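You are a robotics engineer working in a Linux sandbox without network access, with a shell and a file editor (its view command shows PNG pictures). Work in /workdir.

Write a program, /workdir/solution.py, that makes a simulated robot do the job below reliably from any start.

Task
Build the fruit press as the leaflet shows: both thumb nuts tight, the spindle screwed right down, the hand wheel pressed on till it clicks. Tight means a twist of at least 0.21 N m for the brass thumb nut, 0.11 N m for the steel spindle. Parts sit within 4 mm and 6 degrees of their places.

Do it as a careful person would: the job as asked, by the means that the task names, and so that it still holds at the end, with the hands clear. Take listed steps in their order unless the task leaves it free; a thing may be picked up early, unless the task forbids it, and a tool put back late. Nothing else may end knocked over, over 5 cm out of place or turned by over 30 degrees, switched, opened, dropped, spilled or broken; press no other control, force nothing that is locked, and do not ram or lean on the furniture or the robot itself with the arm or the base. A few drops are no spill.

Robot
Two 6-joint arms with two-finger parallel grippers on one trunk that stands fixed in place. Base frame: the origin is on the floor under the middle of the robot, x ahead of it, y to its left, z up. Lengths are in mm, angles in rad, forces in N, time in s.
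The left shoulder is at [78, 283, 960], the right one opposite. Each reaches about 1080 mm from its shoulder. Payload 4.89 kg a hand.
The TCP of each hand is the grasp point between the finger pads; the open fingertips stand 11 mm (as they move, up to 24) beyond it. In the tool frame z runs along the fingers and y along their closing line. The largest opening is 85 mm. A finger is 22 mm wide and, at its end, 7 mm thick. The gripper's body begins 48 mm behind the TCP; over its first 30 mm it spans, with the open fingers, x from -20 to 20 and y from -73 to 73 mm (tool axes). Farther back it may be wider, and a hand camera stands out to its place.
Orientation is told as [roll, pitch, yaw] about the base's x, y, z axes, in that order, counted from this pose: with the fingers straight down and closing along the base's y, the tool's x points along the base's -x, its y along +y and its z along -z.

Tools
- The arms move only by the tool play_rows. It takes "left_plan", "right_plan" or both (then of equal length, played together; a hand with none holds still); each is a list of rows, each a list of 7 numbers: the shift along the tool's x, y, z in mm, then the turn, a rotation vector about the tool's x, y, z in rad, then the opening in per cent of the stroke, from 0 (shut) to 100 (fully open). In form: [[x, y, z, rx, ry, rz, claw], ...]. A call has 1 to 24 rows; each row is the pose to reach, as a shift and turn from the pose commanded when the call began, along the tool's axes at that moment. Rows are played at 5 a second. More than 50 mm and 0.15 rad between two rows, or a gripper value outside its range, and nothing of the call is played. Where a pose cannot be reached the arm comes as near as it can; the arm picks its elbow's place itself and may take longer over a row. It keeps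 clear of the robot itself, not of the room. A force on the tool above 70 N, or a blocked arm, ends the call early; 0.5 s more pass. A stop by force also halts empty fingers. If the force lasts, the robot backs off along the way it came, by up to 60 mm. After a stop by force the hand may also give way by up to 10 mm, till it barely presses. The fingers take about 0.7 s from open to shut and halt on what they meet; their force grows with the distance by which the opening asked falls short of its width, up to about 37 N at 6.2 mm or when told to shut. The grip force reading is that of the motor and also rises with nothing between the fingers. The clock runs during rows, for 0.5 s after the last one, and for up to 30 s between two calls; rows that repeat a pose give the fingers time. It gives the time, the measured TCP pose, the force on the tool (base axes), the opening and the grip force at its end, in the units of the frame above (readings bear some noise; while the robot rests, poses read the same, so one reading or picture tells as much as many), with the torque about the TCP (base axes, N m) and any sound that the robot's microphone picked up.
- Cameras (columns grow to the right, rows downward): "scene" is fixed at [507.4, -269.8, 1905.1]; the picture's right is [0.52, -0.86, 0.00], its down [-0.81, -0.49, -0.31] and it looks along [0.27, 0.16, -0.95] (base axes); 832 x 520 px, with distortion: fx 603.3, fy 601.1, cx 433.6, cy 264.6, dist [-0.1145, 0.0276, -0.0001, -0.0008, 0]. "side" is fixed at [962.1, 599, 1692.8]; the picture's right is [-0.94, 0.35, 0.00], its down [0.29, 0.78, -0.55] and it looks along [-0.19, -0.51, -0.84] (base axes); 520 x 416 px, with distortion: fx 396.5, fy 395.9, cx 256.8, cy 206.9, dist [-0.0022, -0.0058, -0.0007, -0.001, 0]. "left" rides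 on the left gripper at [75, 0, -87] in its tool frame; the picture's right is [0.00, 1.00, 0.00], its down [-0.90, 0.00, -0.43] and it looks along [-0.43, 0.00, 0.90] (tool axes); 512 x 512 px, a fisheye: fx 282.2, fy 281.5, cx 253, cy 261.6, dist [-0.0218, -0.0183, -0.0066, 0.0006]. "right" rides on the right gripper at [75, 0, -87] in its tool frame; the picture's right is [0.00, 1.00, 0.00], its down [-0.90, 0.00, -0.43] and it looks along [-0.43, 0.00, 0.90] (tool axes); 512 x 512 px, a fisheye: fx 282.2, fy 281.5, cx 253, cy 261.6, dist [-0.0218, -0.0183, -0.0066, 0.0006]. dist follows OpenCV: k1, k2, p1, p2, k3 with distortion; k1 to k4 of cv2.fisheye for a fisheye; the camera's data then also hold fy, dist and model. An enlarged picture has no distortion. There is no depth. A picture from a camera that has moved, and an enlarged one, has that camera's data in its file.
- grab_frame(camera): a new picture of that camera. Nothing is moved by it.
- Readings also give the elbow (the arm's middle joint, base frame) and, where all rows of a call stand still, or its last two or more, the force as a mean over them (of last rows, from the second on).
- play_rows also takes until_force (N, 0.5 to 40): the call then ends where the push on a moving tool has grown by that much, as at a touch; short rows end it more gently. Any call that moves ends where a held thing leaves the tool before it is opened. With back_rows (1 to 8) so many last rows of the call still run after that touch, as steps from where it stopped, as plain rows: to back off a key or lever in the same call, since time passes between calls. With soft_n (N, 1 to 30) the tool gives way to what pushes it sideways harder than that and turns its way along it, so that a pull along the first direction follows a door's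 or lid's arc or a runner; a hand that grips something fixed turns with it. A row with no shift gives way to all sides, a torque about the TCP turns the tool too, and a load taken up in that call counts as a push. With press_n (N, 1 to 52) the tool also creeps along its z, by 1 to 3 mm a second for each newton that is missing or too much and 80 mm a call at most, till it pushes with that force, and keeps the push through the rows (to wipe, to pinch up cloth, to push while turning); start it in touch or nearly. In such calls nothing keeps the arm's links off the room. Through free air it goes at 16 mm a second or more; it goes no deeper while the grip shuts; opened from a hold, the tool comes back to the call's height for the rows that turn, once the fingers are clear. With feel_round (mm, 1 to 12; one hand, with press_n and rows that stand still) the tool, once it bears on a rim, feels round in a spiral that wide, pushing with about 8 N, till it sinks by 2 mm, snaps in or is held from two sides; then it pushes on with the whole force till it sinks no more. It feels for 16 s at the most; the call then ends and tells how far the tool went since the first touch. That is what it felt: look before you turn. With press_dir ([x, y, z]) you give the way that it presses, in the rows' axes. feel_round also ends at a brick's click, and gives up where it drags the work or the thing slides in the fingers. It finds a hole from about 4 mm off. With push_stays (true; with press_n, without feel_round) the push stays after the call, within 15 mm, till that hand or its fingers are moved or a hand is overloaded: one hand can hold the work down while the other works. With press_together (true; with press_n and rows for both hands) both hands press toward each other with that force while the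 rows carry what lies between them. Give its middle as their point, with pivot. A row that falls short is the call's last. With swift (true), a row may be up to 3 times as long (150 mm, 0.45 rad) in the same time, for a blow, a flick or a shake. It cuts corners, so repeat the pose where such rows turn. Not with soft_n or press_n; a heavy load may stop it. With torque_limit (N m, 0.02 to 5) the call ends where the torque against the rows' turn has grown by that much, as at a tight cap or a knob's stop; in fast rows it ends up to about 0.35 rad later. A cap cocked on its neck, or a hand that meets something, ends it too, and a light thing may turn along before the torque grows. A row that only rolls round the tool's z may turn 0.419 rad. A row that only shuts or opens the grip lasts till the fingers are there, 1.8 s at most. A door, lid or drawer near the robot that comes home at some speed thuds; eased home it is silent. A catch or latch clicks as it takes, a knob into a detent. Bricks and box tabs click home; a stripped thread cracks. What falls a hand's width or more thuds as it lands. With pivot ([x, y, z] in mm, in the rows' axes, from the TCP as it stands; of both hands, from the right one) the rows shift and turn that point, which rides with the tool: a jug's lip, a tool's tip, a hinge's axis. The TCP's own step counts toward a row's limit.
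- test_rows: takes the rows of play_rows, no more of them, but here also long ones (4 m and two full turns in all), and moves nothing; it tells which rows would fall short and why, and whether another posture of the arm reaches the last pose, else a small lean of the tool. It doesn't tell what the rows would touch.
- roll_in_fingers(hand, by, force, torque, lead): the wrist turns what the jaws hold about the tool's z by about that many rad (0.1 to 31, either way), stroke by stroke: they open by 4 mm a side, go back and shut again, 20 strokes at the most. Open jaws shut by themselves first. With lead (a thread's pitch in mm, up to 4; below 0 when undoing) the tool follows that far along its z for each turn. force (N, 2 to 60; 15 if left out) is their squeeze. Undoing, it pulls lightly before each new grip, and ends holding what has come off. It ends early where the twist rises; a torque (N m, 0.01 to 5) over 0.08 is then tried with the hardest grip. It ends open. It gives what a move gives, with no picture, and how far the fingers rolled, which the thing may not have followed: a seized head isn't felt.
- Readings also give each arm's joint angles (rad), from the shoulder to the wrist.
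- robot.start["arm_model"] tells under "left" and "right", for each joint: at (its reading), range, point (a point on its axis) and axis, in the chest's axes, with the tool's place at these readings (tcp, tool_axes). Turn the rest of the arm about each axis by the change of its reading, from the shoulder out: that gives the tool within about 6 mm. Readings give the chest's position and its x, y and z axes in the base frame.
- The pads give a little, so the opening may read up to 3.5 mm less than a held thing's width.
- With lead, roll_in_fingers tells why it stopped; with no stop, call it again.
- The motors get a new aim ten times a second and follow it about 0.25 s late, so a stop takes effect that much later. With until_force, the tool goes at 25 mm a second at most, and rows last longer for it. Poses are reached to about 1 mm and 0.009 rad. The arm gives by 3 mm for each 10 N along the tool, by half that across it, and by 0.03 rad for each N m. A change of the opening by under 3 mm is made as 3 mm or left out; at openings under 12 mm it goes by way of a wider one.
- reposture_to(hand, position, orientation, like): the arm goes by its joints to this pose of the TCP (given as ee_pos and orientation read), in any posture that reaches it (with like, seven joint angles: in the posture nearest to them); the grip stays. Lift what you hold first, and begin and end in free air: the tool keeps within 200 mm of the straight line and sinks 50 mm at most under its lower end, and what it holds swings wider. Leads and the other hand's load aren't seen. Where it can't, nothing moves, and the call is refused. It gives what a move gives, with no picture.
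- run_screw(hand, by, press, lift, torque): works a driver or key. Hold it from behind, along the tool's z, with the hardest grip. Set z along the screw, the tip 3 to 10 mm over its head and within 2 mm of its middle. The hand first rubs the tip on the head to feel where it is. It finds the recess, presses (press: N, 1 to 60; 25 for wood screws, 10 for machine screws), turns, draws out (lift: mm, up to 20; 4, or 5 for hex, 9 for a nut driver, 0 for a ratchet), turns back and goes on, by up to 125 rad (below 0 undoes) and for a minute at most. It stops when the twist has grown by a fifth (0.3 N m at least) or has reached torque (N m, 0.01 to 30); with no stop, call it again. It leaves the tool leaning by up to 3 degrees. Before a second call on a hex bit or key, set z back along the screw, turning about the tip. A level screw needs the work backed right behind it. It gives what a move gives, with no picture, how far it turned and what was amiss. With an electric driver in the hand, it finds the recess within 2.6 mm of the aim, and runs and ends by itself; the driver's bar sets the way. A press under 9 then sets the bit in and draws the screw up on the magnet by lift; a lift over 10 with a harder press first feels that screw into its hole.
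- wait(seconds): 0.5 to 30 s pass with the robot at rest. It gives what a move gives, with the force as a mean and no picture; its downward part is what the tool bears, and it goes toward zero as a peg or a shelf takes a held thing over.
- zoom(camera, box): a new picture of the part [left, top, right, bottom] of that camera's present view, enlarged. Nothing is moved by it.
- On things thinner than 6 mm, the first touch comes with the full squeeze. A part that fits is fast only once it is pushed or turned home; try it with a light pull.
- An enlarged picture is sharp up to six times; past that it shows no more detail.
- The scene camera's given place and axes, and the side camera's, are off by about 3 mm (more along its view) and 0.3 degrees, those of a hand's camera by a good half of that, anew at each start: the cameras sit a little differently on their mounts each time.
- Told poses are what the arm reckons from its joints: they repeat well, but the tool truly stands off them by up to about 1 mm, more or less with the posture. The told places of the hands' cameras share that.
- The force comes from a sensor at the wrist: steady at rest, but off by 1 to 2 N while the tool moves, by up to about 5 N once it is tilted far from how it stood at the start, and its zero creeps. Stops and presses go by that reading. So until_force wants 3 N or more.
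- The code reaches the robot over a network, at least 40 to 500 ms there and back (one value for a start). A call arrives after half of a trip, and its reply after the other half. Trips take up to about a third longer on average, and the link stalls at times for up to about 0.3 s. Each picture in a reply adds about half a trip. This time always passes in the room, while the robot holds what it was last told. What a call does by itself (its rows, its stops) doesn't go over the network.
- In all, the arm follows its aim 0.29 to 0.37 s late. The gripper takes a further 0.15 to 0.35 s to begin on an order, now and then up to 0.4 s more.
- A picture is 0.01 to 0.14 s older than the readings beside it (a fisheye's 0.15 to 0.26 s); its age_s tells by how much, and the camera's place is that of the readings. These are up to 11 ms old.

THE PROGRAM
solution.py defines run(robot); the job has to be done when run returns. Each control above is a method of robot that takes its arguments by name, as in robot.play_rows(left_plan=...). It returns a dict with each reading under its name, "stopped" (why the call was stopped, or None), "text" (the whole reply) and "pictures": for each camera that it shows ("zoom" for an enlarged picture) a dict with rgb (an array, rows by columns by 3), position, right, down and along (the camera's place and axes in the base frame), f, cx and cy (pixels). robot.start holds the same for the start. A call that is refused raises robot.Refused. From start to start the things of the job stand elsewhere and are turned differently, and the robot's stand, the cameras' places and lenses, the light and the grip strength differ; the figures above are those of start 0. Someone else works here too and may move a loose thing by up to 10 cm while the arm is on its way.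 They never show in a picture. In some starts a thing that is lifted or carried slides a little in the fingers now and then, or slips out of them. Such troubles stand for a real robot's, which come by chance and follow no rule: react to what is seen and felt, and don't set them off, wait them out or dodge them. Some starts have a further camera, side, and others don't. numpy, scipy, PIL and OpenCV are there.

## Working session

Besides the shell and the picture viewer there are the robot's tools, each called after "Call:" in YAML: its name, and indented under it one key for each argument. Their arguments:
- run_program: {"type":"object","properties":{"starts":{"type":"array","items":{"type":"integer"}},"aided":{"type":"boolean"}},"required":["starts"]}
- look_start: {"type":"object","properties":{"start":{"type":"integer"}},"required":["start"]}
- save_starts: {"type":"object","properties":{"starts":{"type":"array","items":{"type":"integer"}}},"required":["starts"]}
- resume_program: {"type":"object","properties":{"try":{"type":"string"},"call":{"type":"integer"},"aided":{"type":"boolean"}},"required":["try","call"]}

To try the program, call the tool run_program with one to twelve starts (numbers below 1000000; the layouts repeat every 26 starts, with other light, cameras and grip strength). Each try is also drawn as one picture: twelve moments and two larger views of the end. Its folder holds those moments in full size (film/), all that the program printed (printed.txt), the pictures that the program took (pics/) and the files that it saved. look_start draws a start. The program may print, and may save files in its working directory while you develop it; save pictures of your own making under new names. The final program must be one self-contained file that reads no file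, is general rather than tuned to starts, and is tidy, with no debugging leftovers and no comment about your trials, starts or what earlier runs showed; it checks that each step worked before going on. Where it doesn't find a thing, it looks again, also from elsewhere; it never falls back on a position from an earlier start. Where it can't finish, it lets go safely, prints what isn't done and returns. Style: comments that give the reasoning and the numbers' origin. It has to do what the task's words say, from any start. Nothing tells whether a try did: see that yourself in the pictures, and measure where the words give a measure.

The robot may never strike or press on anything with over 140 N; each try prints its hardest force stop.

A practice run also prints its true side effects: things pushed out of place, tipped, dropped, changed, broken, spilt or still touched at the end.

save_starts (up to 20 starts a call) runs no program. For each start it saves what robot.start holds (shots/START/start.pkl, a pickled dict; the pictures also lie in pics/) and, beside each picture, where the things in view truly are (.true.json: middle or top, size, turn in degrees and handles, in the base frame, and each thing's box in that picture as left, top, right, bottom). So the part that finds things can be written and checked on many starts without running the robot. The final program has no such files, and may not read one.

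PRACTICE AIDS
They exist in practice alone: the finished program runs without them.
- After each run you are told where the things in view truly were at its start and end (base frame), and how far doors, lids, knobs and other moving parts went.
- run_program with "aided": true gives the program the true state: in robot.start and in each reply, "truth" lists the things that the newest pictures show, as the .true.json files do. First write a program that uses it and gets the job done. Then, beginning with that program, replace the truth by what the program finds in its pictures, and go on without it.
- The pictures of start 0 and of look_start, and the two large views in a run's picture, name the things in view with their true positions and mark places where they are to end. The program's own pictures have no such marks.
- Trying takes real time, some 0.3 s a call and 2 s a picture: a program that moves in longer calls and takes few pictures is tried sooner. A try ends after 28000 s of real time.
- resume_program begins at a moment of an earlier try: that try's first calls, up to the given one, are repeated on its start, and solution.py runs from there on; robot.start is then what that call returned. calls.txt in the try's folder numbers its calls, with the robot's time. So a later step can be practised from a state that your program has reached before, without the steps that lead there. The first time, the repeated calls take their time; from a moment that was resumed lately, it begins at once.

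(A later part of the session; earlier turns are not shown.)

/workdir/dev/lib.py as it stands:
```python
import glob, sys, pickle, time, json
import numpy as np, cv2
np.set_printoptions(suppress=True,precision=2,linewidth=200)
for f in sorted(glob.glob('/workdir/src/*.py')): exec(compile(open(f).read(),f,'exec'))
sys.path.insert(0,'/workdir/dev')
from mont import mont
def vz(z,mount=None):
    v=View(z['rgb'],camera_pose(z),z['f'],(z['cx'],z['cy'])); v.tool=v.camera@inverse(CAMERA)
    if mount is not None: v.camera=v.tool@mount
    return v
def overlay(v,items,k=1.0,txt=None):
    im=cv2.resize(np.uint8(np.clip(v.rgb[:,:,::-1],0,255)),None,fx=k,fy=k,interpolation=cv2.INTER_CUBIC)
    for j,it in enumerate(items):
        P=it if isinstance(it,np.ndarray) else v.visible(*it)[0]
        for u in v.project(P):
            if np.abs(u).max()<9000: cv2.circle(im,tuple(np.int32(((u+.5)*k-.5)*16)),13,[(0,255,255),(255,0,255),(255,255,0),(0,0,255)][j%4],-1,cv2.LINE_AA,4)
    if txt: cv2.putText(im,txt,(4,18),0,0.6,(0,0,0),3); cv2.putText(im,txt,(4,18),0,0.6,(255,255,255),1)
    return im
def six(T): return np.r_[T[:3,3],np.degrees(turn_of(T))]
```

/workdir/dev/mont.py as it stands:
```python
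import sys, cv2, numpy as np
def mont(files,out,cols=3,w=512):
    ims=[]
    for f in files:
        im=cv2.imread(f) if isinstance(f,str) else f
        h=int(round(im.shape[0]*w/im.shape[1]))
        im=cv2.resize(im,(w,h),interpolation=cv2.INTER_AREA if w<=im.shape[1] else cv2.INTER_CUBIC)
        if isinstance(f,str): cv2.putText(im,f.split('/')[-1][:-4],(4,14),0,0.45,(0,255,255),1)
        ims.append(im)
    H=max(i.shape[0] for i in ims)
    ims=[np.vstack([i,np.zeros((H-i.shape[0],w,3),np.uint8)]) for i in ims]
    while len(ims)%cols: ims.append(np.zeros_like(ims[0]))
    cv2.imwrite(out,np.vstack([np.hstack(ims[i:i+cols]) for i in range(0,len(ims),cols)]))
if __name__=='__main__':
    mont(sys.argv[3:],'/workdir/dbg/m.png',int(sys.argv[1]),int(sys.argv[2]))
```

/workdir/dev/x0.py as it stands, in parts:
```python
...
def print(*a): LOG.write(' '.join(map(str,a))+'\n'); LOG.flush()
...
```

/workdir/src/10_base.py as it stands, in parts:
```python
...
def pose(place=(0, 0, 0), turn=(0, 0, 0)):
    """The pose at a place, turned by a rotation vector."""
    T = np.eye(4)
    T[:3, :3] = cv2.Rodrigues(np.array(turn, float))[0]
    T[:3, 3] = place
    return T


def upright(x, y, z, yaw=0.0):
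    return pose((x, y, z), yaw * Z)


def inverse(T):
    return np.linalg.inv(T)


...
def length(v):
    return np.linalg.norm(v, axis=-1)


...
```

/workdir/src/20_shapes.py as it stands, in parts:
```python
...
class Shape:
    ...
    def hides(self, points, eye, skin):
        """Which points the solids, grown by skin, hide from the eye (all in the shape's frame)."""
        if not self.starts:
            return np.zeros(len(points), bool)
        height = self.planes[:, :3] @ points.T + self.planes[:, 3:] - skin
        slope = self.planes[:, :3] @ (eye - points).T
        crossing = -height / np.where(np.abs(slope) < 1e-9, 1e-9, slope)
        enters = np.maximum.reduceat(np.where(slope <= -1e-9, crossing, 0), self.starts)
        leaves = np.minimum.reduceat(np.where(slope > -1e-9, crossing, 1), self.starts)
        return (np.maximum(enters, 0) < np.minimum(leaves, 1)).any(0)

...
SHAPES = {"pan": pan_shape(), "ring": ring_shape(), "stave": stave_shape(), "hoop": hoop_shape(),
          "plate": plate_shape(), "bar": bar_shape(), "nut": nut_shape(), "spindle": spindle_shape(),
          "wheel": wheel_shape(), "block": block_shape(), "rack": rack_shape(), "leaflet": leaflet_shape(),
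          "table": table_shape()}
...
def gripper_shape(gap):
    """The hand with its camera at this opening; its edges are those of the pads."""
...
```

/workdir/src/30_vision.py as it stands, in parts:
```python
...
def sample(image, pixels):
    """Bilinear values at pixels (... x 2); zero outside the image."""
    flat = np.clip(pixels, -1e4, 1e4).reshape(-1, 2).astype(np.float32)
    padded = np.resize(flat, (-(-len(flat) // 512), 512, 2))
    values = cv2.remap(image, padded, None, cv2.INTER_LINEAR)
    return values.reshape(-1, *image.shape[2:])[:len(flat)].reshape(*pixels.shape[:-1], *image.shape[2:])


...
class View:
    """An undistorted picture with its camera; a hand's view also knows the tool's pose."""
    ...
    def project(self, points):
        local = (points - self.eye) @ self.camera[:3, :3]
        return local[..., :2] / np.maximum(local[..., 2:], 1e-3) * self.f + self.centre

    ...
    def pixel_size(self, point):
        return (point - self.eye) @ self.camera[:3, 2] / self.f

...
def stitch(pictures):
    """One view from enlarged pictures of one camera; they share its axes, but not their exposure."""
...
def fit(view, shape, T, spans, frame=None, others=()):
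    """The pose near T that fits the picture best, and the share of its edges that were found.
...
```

View /workdir/start0/pics/000_scene.png

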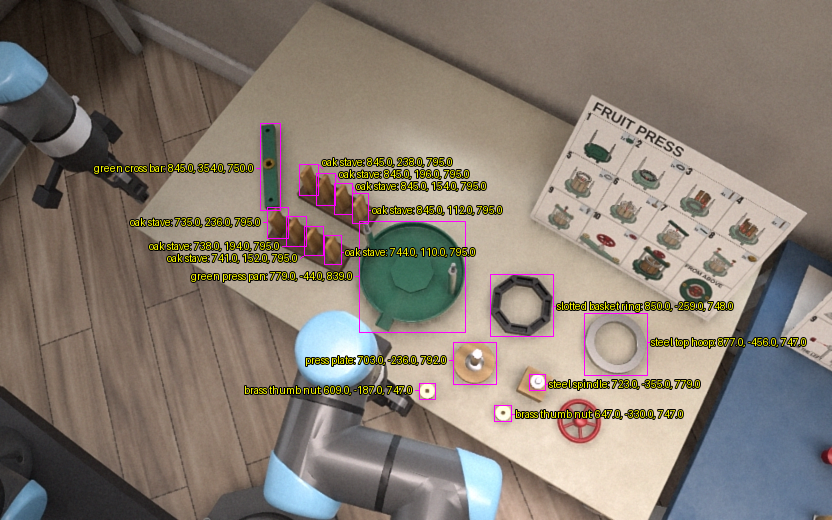

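```bash
cd /workdir && cat > dev/t1.py <<'E'
exec(open('/workdir/dev/lib.py').read())
ims=[]
for s in (3,9,14,15,5,7):
    D=pickle.load(open(f'runs/008_start{s}/data.pkl','rb'))
    t=time.time(); v=stitch(D['tiles']); print(s,len(D['tiles']),v.rgb.shape,v.f,time.time()-t, v.pixel_size(np.array([800,0,740.])))
    xs,ys=np.meshgrid(np.arange(1300,500,-1.5),np.arange(700,-800,-1.5),indexing='ij')
    im=sample(np.float32(v.rgb),v.project(np.stack([xs,ys,np.full(xs.shape,740.)],-1)))
    ims.append(np.uint8(np.clip(im[:,:,::-1],0,255)))
mont(ims,'dbg/m.png',2,1000)
E
python3 dev/t1.py
```

```text
3 6 (936, 1659, 3) 1234.9 0.3192586898803711 0.9644319113111929
9 8 (1630, 1501, 3) 1182.4 0.5460309982299805 0.9749269476461262
14 9 (1226, 1648, 3) 1273.9 0.49787116050720215 0.9565691169825267
15 9 (1357, 1694, 3) 1174.2 0.48511266708374023 0.9440365962714973
5 9 (1309, 1647, 3) 1183.9 0.5056126117706299 0.9678267006635752
7 9 (1358, 1638, 3) 1351.9 0.49901533126831055 0.9563663354900027
```

View /workdir/dbg/m.png

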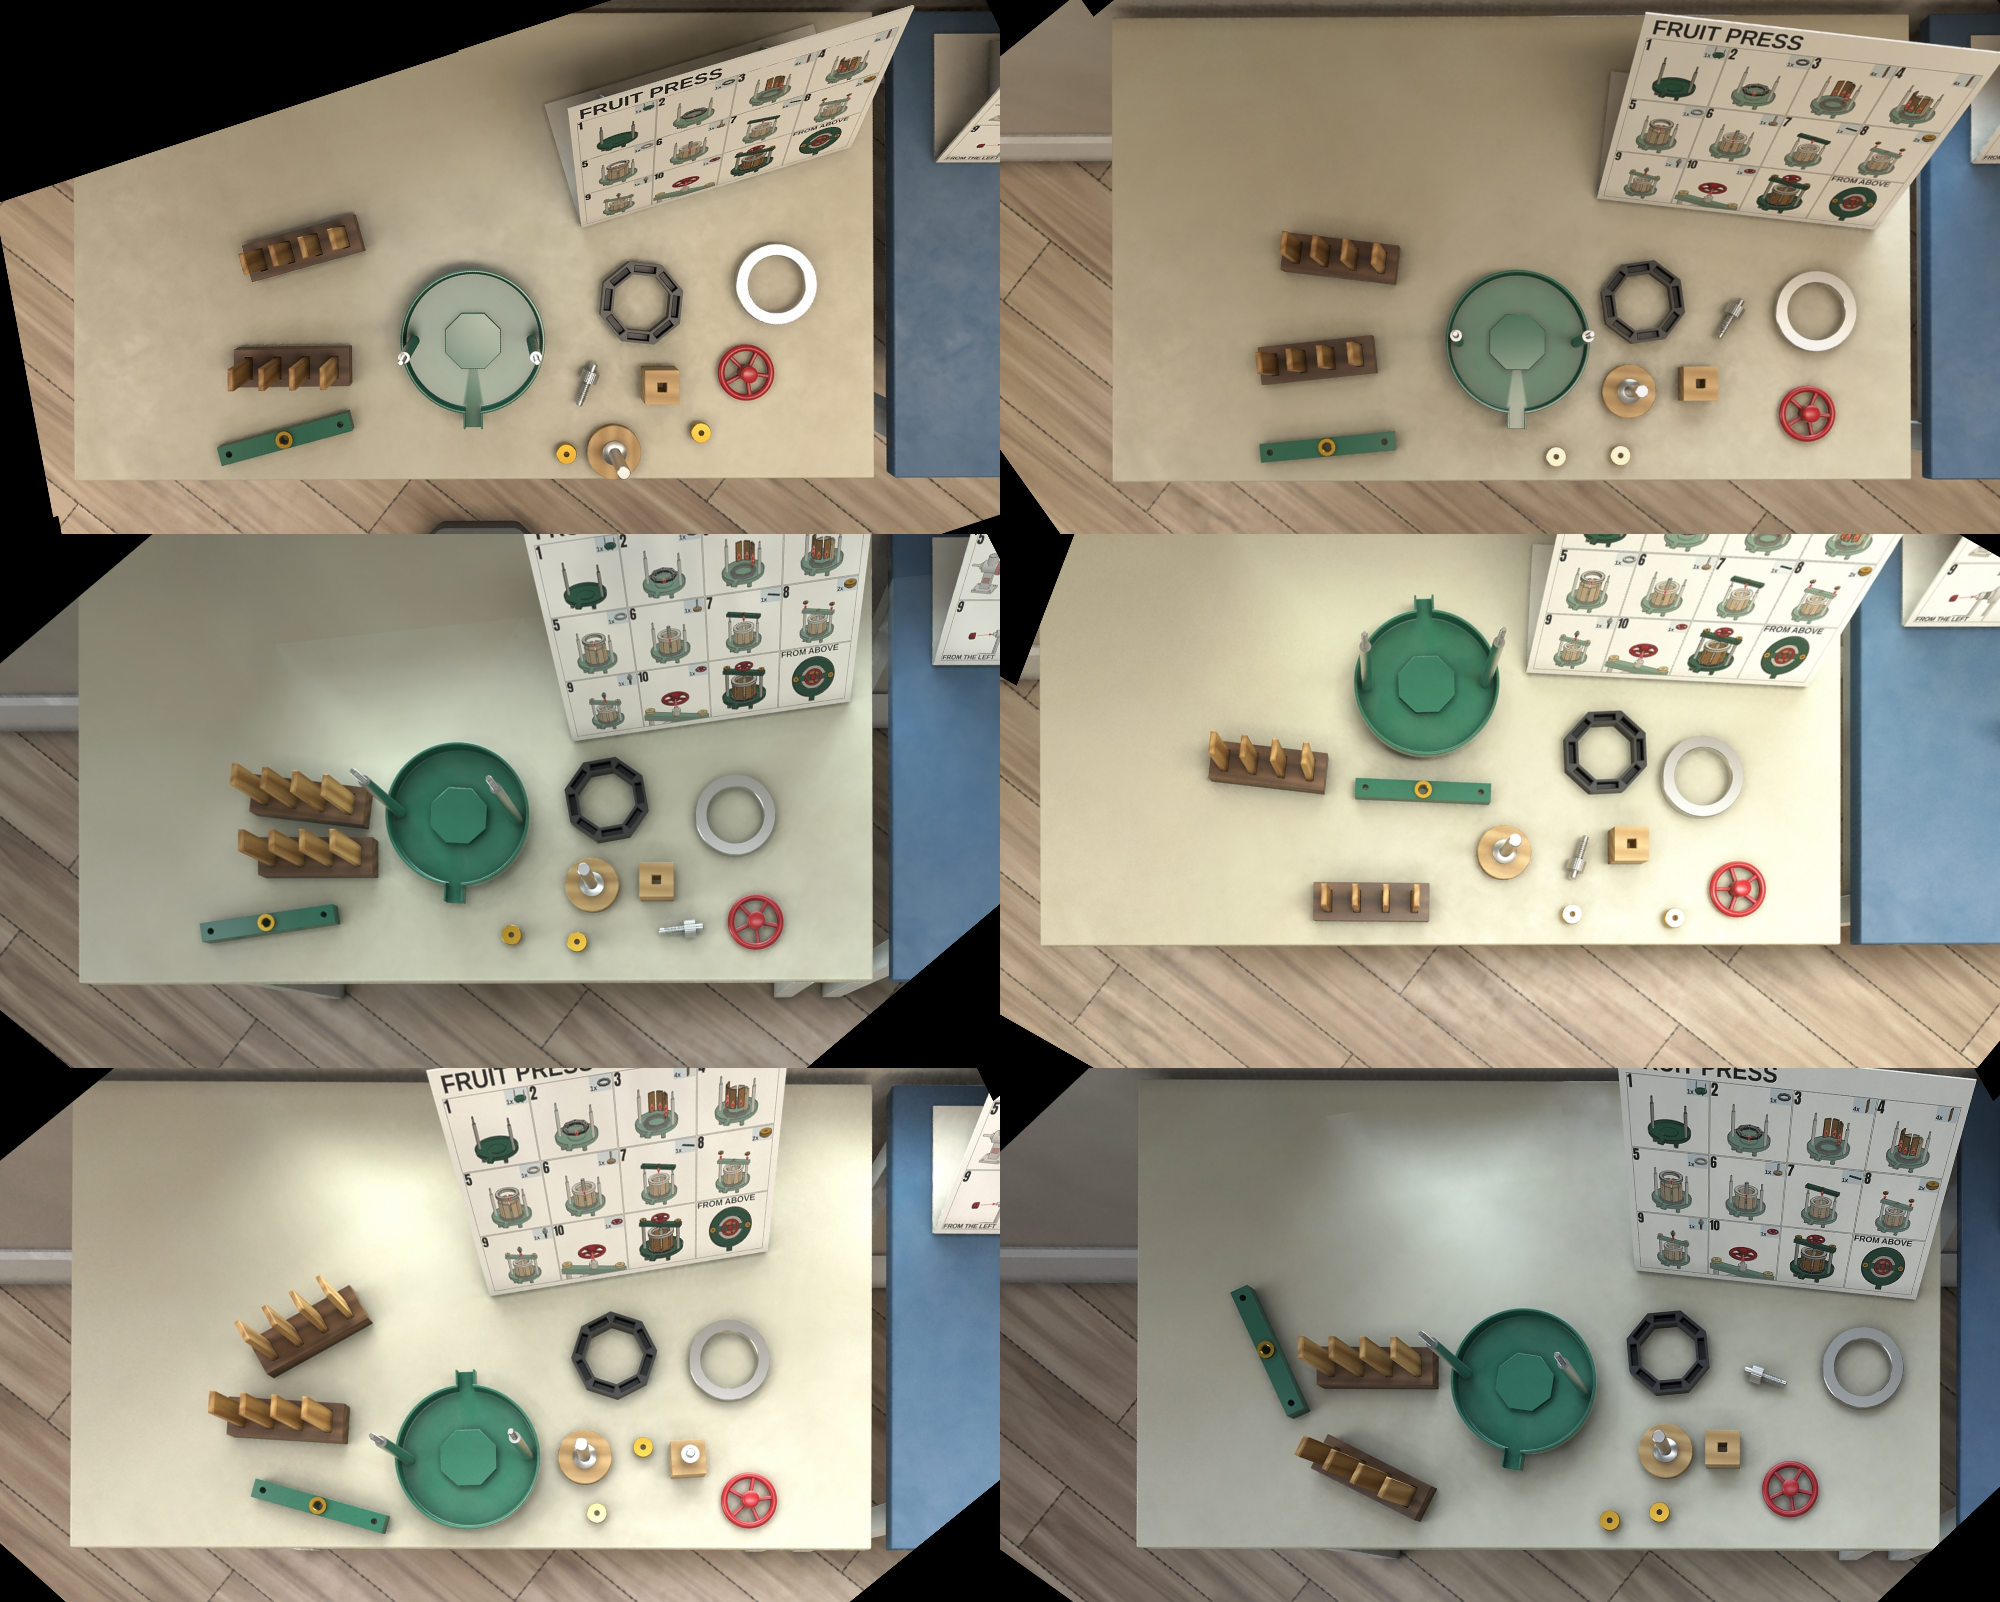

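```bash
cd /workdir && cat > dev/t2.py <<'E'
exec(open('/workdir/dev/lib.py').read())
def hv(d):
    v=View(d['rgb'],d['camera'],d['f'],d['centre']); v.tool=d['tool']; v.blockers=[(gripper_shape(d['gap']),v.tool,0.7)]; return v
LYING=pose((0,0,13))@pose(turn=Y*np.pi/2)@pose((0,0,-33))
def truth_pose(t):
    k=t['name'].split()[-1]; c=t['centre']; yaw=np.radians(t['yaw'])
    if k=='pan': return upright(c[0],c[1],740,yaw)@pose((0,11,0))
    if k=='stave': return upright(c[0],c[1],748,yaw)
    if k=='spindle' and t['tilt']<45: return upright(c[0],c[1],746,yaw)
    if k=='spindle': return upright(c[0],c[1],740,yaw)@LYING
    return upright(c[0],c[1],740,yaw)
if __name__=='__main__':
  for s in map(int,sys.argv[1:]):
    D=pickle.load(open(f'runs/008_start{s}/data.pkl','rb')); ims=[]
    for d in D['views']:
        v=hv(d); k=d['name']
        t=min([t for t in D['truth'] if t['name'].endswith(k)],key=lambda t:length(np.array(t['centre'][:2])-d['c'][:2]))
        T0=truth_pose(t); sh=SHAPES[k]; t0=time.time()
        if k=='spindle' and t['tilt']>45:
            r=[fit(v,sh,upright(*t['centre'][:2],740,np.radians(t['yaw'])+a)@LYING,[4,4,0,0,0,.1],upright(*t['centre'][:2],740)) for a in np.arange(4)*np.pi/2]
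            T,q=max(r,key=lambda x:x[1]); print([round(x[1],2) for x in r])
        else: T,q=fit(v,sh,T0,[4,4,0,0,0,0.06*(sh.period>0)])
        print(s,k,round(q,2),six(T),six(inverse(T0)@T),round(time.time()-t0,2))
        ims.append(overlay(v,[(sh,T)],1.3,f'{k} {q:.2f}'))
    mont(ims[:1]+ims[2:],'dbg/m.png',3,665)
E
python3 dev/t2.py 9 14 15 5 7 3
```

```text
9 pan 0.71 [785.55 -69.27 740.    -0.    -0.   -90.55] [ 1.09 -0.43  0.    0.    0.    0.45] 0.06
9 ring 0.67 [ 845.27 -256.92  740.      0.      0.    -82.31] [ 0.66 -1.85  0.    0.    0.   -0.31] 0.05
9 ring 0.55 [ 845.98 -256.49  740.      0.      0.    -82.34] [ 0.35 -1.08  0.    0.    0.   -0.34] 0.06
9 hoop 0.3 [ 830.13 -513.44  740.     -0.     -0.   -110.  ] [ 1.05 -1.61  0.    0.    0.    0.  ] 0.04
9 plate 0.45 [ 713.32 -236.07  740.     -0.     -0.    -93.  ] [ 1.1  -0.63  0.    0.    0.   -0.  ] 0.03
9 nut 0.56 [ 617.97 -222.74  740.      0.      0.    134.  ] [0.18 1.26 0.   0.   0.   0.  ] 0.03
[0.12, 0.43, 0.16, 0.17]
9 spindle 0.43 [ 793.05 -369.84  753.     23.91   87.67  -23.91] [  0.   -31.77  34.4  -90.49  -0.     0.  ] 0.1
9 stave 0.86 [760.31 246.71 748.     0.     0.     5.73] [ 0.28 -0.32  0.    0.    0.   -0.27] 0.03
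9 stave 0.85 [911.2  170.52 748.     0.     0.    -7.26] [ 1.25 -0.33  0.    0.    0.   -0.26] 0.03
9 bar 0.8 [633.54 211.68 740.     0.     0.   -84.89] [0.37 0.51 0.   0.   0.   0.11] 0.04
14 pan 0.87 [868.81   0.35 740.    -0.    -0.   -93.67] [ 0.98  1.88  0.    0.    0.   -0.67] 0.04
14 ring 0.6 [ 900.99 -211.66  740.      0.      0.    -80.35] [ 1.8   0.69  0.    0.    0.   -0.35] 0.04
14 ring 0.57 [ 900.76 -211.52  740.      0.      0.    -80.18] [ 1.63  0.49  0.    0.    0.   -0.18] 0.04
14 hoop 0.3 [ 876.78 -403.67  740.      0.      0.    100.  ] [-1.78 -0.48  0.    0.    0.    0.  ] 0.03
14 plate 0.37 [ 773.89 -189.61  740.      0.      0.    -86.  ] [ 0.67  0.85  0.    0.    0.   -0.  ] 0.03
14 nut 0.51 [ 688.56 -166.55  740.      0.      0.     71.  ] [-0.33 -0.71  0.    0.    0.    0.  ] 0.03
[0.16, 0.33, 0.23, 0.35]
14 spindle 0.35 [ 709.43 -355.53  753.    -74.58   65.71   74.58] [ 0.   34.69 32.59 87.76  0.   -0.  ] 0.09
14 stave 0.0 [815. 241. 748.   0.   0.   0.] [0. 0. 0. 0. 0. 0.] 0.0
14 stave 0.0 [896. 210. 748.   0.   0.  -7.] [ 0.  0.  0.  0.  0. -0.] 0.0
14 bar 0.0 [717. 294. 740.   0.   0.  98.] [0. 0. 0. 0. 0. 0.] 0.0
15 pan 0.0 [1053.01   62.62  740.      0.      0.     92.  ] [-0.  0.  0.  0.  0. -0.] 0.01
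15 ring 0.0 [ 964. -204.  740.    0.    0.  -87.] [0. 0. 0. 0. 0. 0.] 0.0
15 ring 0.0 [ 964. -204.  740.    0.    0.  -87.] [0. 0. 0. 0. 0. 0.] 0.0
15 hoop 0.0 [ 928. -348.  740.   -0.   -0. -179.] [ 0.  0.  0.  0.  0. -0.] 0.0
15 plate 0.0 [ 817.  -54.  740.   -0.   -0. -102.] [-0.  0.  0.  0.  0.  0.] 0.0
15 nut 0.0 [ 719. -306.  740.    0.    0.  -30.] [ 0.  0.  0.  0.  0. -0.] 0.0
[0.0, 0.0, 0.0, 0.0]
15 spindle 0.0 [ 818.2  -132.62  753.     82.32   59.81  -82.32] [-0.  0.  0.  0.  0. -0.] 0.01
15 stave 0.89 [743.66 164.43 748.     0.     0.    -0.65] [0.65 0.44 0.   0.   0.   0.35] 0.03
15 stave 0.89 [940.79 273.91 748.     0.     0.    -6.63] [0.68 1.   0.   0.   0.   0.37] 0.03
15 bar 0.89 [907.02  66.6  740.     0.     0.    87.45] [-0.4  -0.05  0.    0.    0.    0.45] 0.03
5 pan 0.74 [708.24 -14.41 740.     0.     0.    91.66] [-0.03 -0.23  0.    0.    0.   -0.34] 0.05
5 ring 0.63 [ 866.79 -224.12  740.     -0.     -0.   -107.73] [0.82 1.1  0.   0.   0.   0.27] 0.05
5 ring 0.63 [ 866.14 -224.23  740.     -0.     -0.   -107.75] [1.12 0.51 0.   0.   0.   0.25] 0.05
5 hoop 0.52 [ 859.7  -394.26  740.      0.      0.     21.  ] [-0.37 -0.14  0.    0.    0.    0.  ] 0.03
5 plate 0.4 [ 714.9  -180.08  740.      0.      0.    -90.  ] [ 0.08 -0.1   0.    0.    0.    0.  ] 0.03
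5 nut 0.54 [ 729.36 -266.65  740.      0.      0.    151.  ] [0.72 0.01 0.   0.   0.   0.  ] 0.03
5 spindle 0.54 [ 711.49 -332.2   746.      0.      0.    -86.  ] [ 0.23  0.47  0.    0.    0.   -0.  ] 0.03
5 stave 0.0 [769. 279. 748.   0.   0.  -3.] [ 0.  0.  0.  0.  0. -0.] 0.0
5 stave 0.0 [909. 207. 748.   0.   0.  29.] [0. 0. 0. 0. 0. 0.] 0.0
5 bar 0.0 [641. 211. 740.   0.   0.  74.] [-0. -0.  0.  0.  0. -0.] 0.0
7 pan 0.79 [ 815.76 -100.71  740.     -0.     -0.    -98.54] [ 0.   -0.11  0.    0.    0.    0.46] 0.04
7 ring 0.7 [ 868.82 -303.53  740.     -0.     -0.   -174.47] [ 0.14 -0.48  0.    0.    0.    0.53] 0.05
7 ring 0.63 [ 869.13 -303.82  740.     -0.     -0.   -174.49] [-0.15 -0.17  0.    0.    0.    0.51] 0.05
7 hoop 0.54 [ 847.7  -592.13  740.      0.      0.     32.  ] [-0.33  0.05  0.    0.    0.    0.  ] 0.03
7 plate 0.42 [ 723.94 -300.97  740.     -0.     -0.    -96.  ] [-0.03 -0.06  0.    0.    0.   -0.  ] 0.03
7 nut 0.51 [ 632.78 -292.14  740.      0.      0.     38.  ] [-0.26  0.03  0.    0.    0.    0.  ] 0.02
[0.16, 0.49, 0.17, 0.29]
7 spindle 0.49 [ 821.73 -478.72  753.    -54.74   77.41   54.74] [  0.   -32.72  32.34 -89.53   0.     0.  ] 0.1
7 stave 0.89 [691.54 147.71 748.     0.     0.   -26.34] [ 0.62 -0.01  0.    0.    0.    0.66] 0.03
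7 stave 0.91 [845.74 103.23 748.     0.     0.     0.15] [ 0.74 -0.77  0.    0.    0.    0.15] 0.03
7 bar 0.72 [868.53 284.09 740.     0.     0.    25.03] [ 0.09 -1.05  0.    0.    0.    0.03] 0.03
3 pan 0.0 [795. -10. 740.   0.   0. -90.] [0. 0. 0. 0. 0. 0.] 0.01
3 ring 0.0 [ 845. -259.  740.   -0.   -0.  -96.] [ 0.  0.  0.  0.  0. -0.] 0.0
3 ring 0.0 [ 845. -259.  740.   -0.   -0.  -96.] [ 0.  0.  0.  0.  0. -0.] 0.0
3 hoop 0.0 [ 872. -460.  740.   -0.   -0.  -92.] [-0.  0.  0.  0.  0.  0.] 0.0
3 plate 0.0 [ 624. -218.  740.   -0.   -0. -178.] [-0.  0.  0.  0.  0.  0.] 0.0
3 nut 0.0 [ 653. -347.  740.    0.    0.  -37.] [-0. -0.  0.  0.  0.  0.] 0.0
[0.0, 0.0, 0.0, 0.0]
3 spindle 0.0 [ 736.83 -147.19  753.     84.45   58.04  -84.45] [-0.  0. -0.  0.  0. -0.] 0.01
3 stave 0.93 [753.38 277.72 748.     0.     0.     0.52] [ 0.37 -0.29  0.    0.    0.   -0.48] 0.03
3 stave 0.84 [934.57 219.89 748.     0.     0.    15.04] [ 0.52 -0.25  0.    0.    0.    0.04] 0.03
3 bar 0.84 [646.54 268.94 740.     0.     0.   -75.15] [-0.06 -0.46  0.    0.    0.   -0.15] 0.03
```

View /workdir/dbg/m.png

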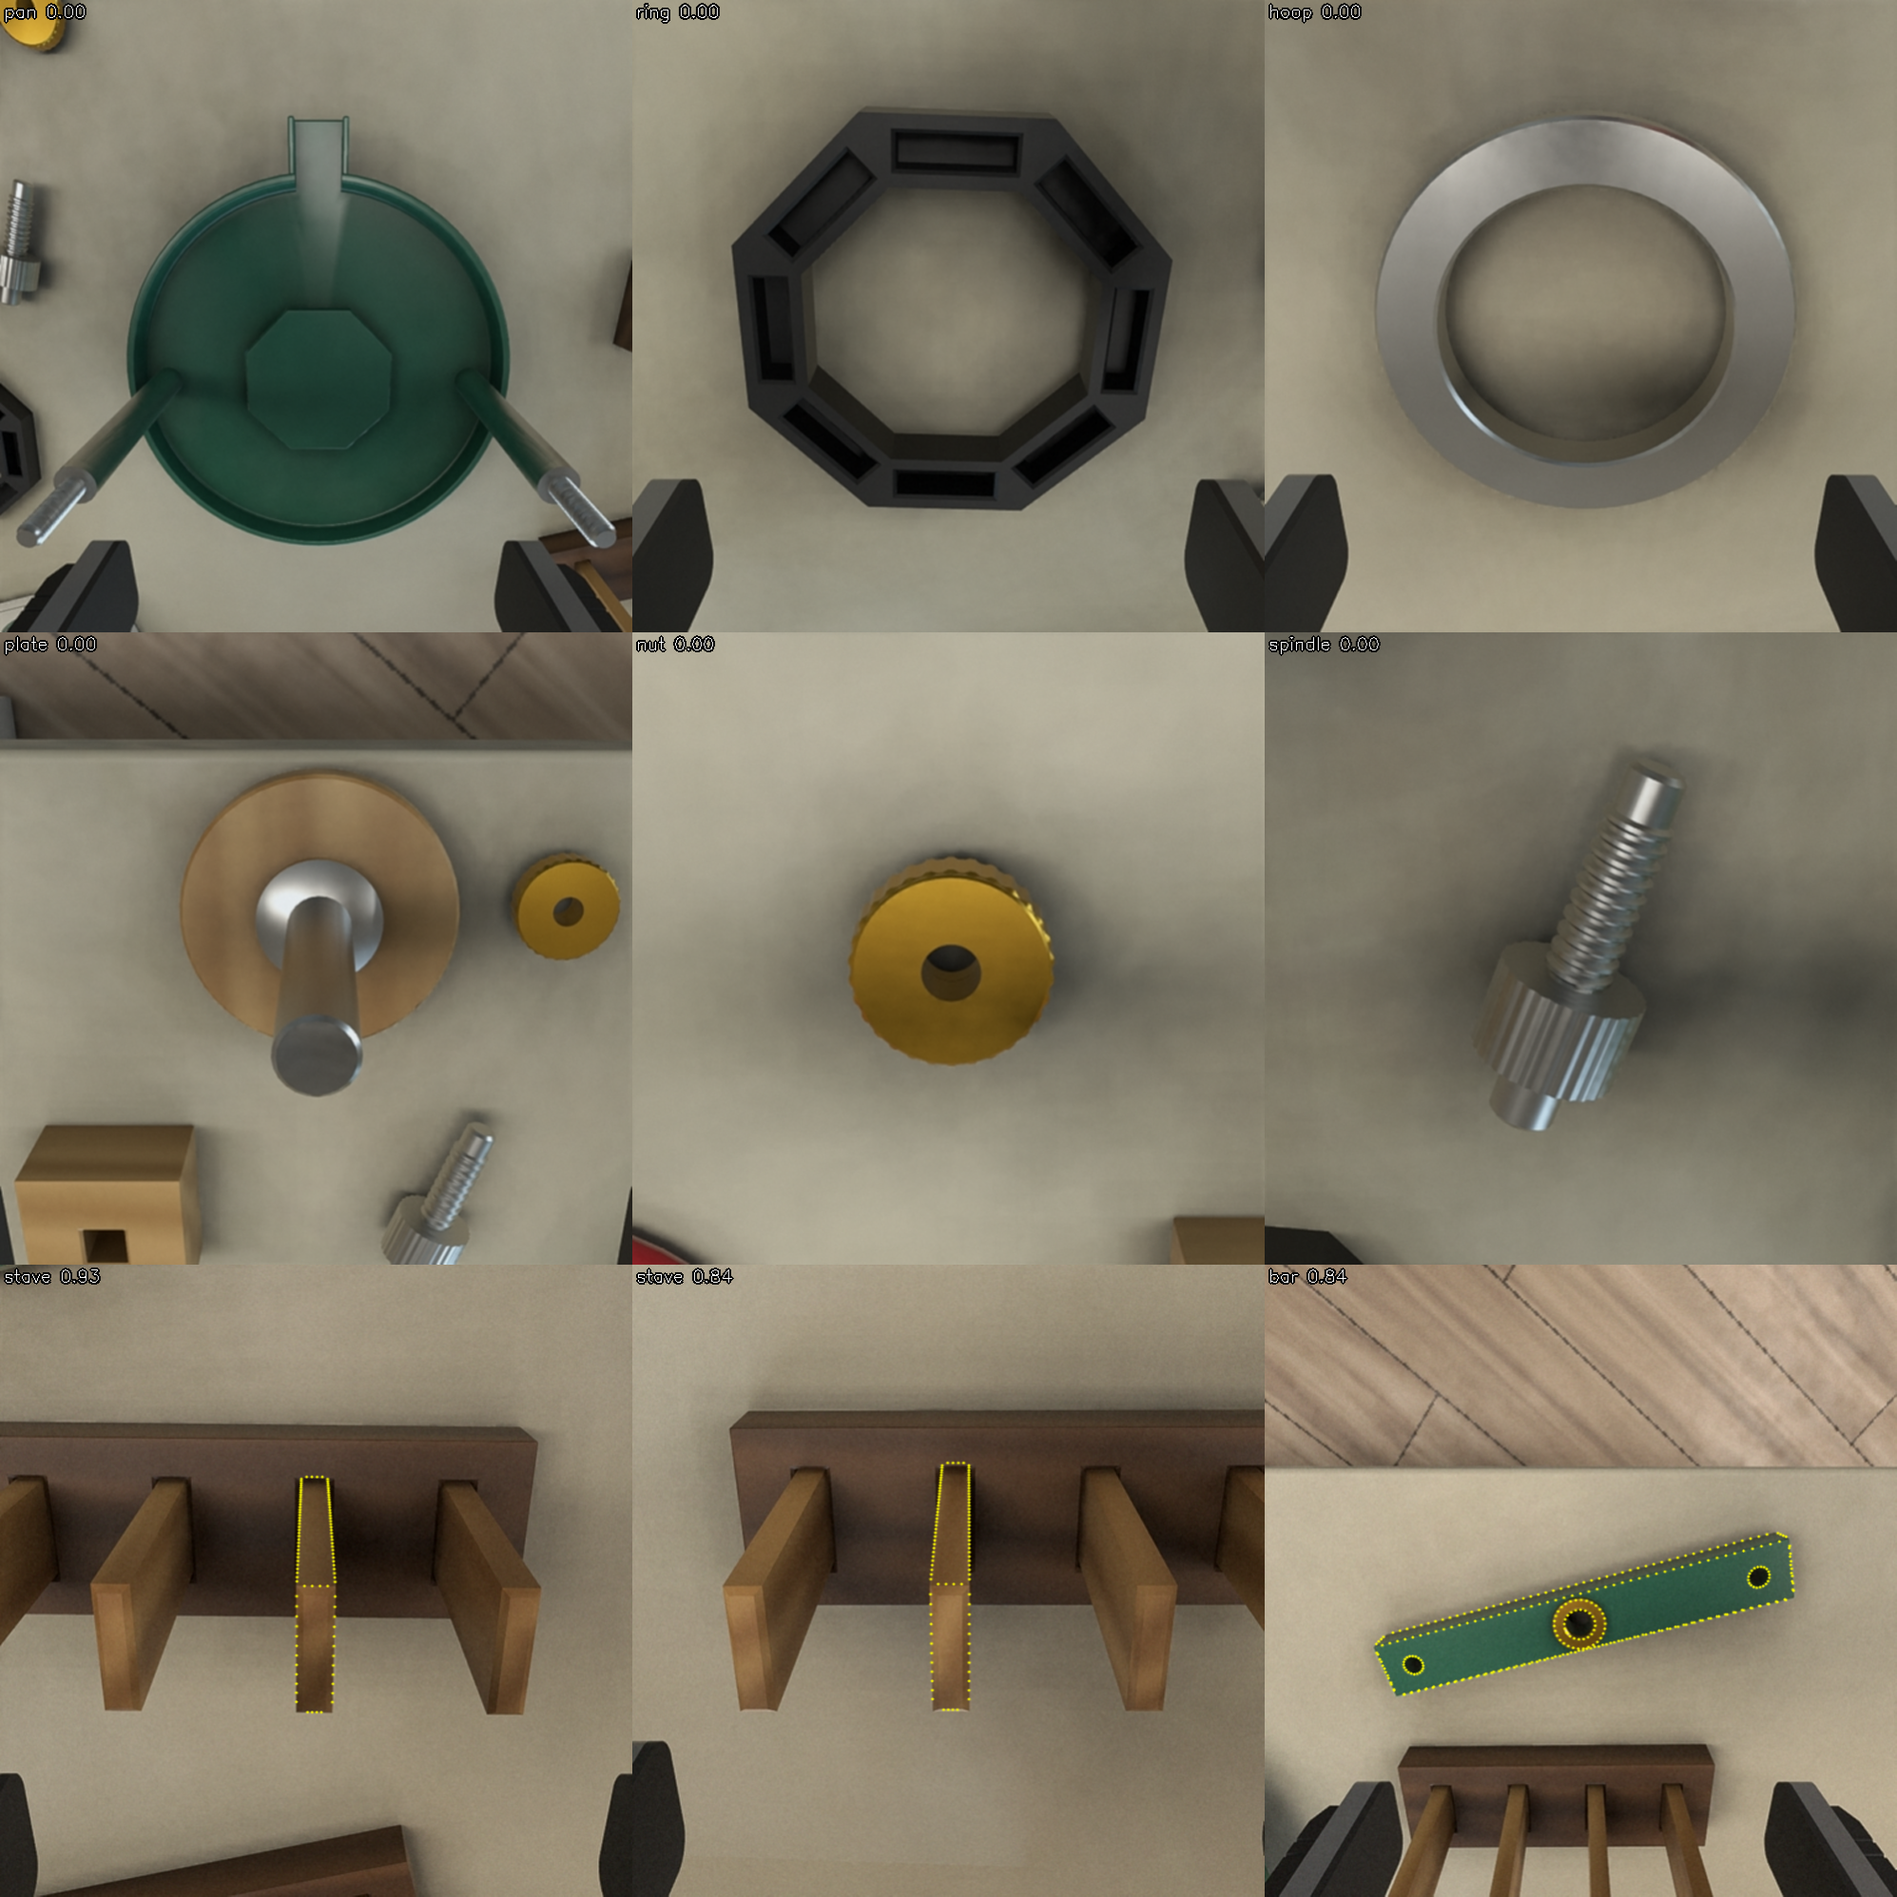

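```bash
cd /workdir && python3 - <<'E'
import re
s=open('src/20_shapes.py').read()
s=s.replace("""        return (np.maximum(enters, 0) < np.minimum(leaves, 1)).any(0)""","""        return (np.maximum(enters, 0) < np.minimum(leaves, 0.9)).any(0)     # short of the camera's own housing""")
open('src/20_shapes.py','w').write(s)
s=open('dev/t2.py').read()
s=s.replace("mont(ims[:1]+ims[2:],'dbg/m.png',3,665)","mont(ims[:1]+ims[2:7],'dbg/m.png',3,600)")
open('dev/t2.py','w').write(s)
E
python3 dev/t2.py 15 3 | cut -c1-120
```

```text
15 pan 0.73 [1053.6    60.93  740.      0.      0.     91.31] [-1.7  -0.54  0.    0.    0.   -0.69] 0.05
15 ring 0.72 [ 964.67 -204.23  740.      0.      0.    -87.64] [ 0.27  0.66  0.    0.    0.   -0.64] 0.05
15 ring 0.71 [ 965.46 -204.92  740.      0.      0.    -87.63] [ 1.    1.41  0.    0.    0.   -0.63] 0.06
15 hoop 0.41 [ 928.23 -348.34  740.     -0.     -0.   -179.  ] [-0.22  0.34  0.    0.    0.   -0.  ] 0.04
15 plate 0.43 [ 817.29  -54.75  740.     -0.     -0.   -102.  ] [0.68 0.44 0.   0.   0.   0.  ] 0.04
15 nut 0.55 [ 718.77 -306.79  740.      0.      0.    -30.  ] [ 0.2 -0.8  0.   0.   0.  -0. ] 0.04
[0.18, 0.33, 0.24, 0.5]
15 spindle 0.5 [ 840.09 -175.08  753.   -117.38   18.92  117.38] [-0.   33.94 33.62 90.32  0.   -0.  ] 0.11
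15 stave 0.89 [743.66 164.43 748.     0.     0.    -0.65] [0.65 0.44 0.   0.   0.   0.35] 0.03
15 stave 0.89 [940.79 273.91 748.     0.     0.    -6.63] [0.68 1.   0.   0.   0.   0.37] 0.03
15 bar 0.89 [907.02  66.6  740.     0.     0.    87.45] [-0.4  -0.05  0.    0.    0.    0.45] 0.04
3 pan 0.79 [794.18 -10.67 740.     0.     0.   -89.97] [ 0.67 -0.82  0.    0.    0.    0.03] 0.05
3 ring 0.75 [ 844.86 -259.28  740.     -0.     -0.    -96.13] [ 0.3  -0.11  0.    0.    0.   -0.13] 0.06
3 ring 0.61 [ 845.03 -259.9   740.     -0.     -0.    -96.16] [ 0.89  0.13  0.    0.    0.   -0.16] 0.06
3 hoop 0.31 [ 870.96 -460.01  740.     -0.     -0.    -92.  ] [ 0.04 -1.04  0.    0.    0.   -0.  ] 0.03
3 plate 0.41 [ 623.67 -218.48  740.     -0.     -0.   -178.  ] [ 0.35  0.46 -0.    0.    0.   -0.  ] 0.03
3 nut 0.53 [ 652.05 -347.25  740.      0.      0.    -37.  ] [-0.61 -0.78  0.    0.    0.    0.  ] 0.03
[0.13, 0.36, 0.16, 0.28]
3 spindle 0.36 [ 693.13 -166.52  753.     16.05   88.96  -16.05] [ -0.   -33.87  33.7  -90.54  -0.     0.  ] 0.11
3 stave 0.93 [753.38 277.72 748.     0.     0.     0.52] [ 0.37 -0.29  0.    0.    0.   -0.48] 0.03
3 stave 0.84 [934.57 219.89 748.     0.     0.    15.04] [ 0.52 -0.25  0.    0.    0.    0.04] 0.03
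3 bar 0.84 [646.54 268.94 740.     0.     0.   -75.15] [-0.06 -0.46  0.    0.    0.   -0.15] 0.04
```

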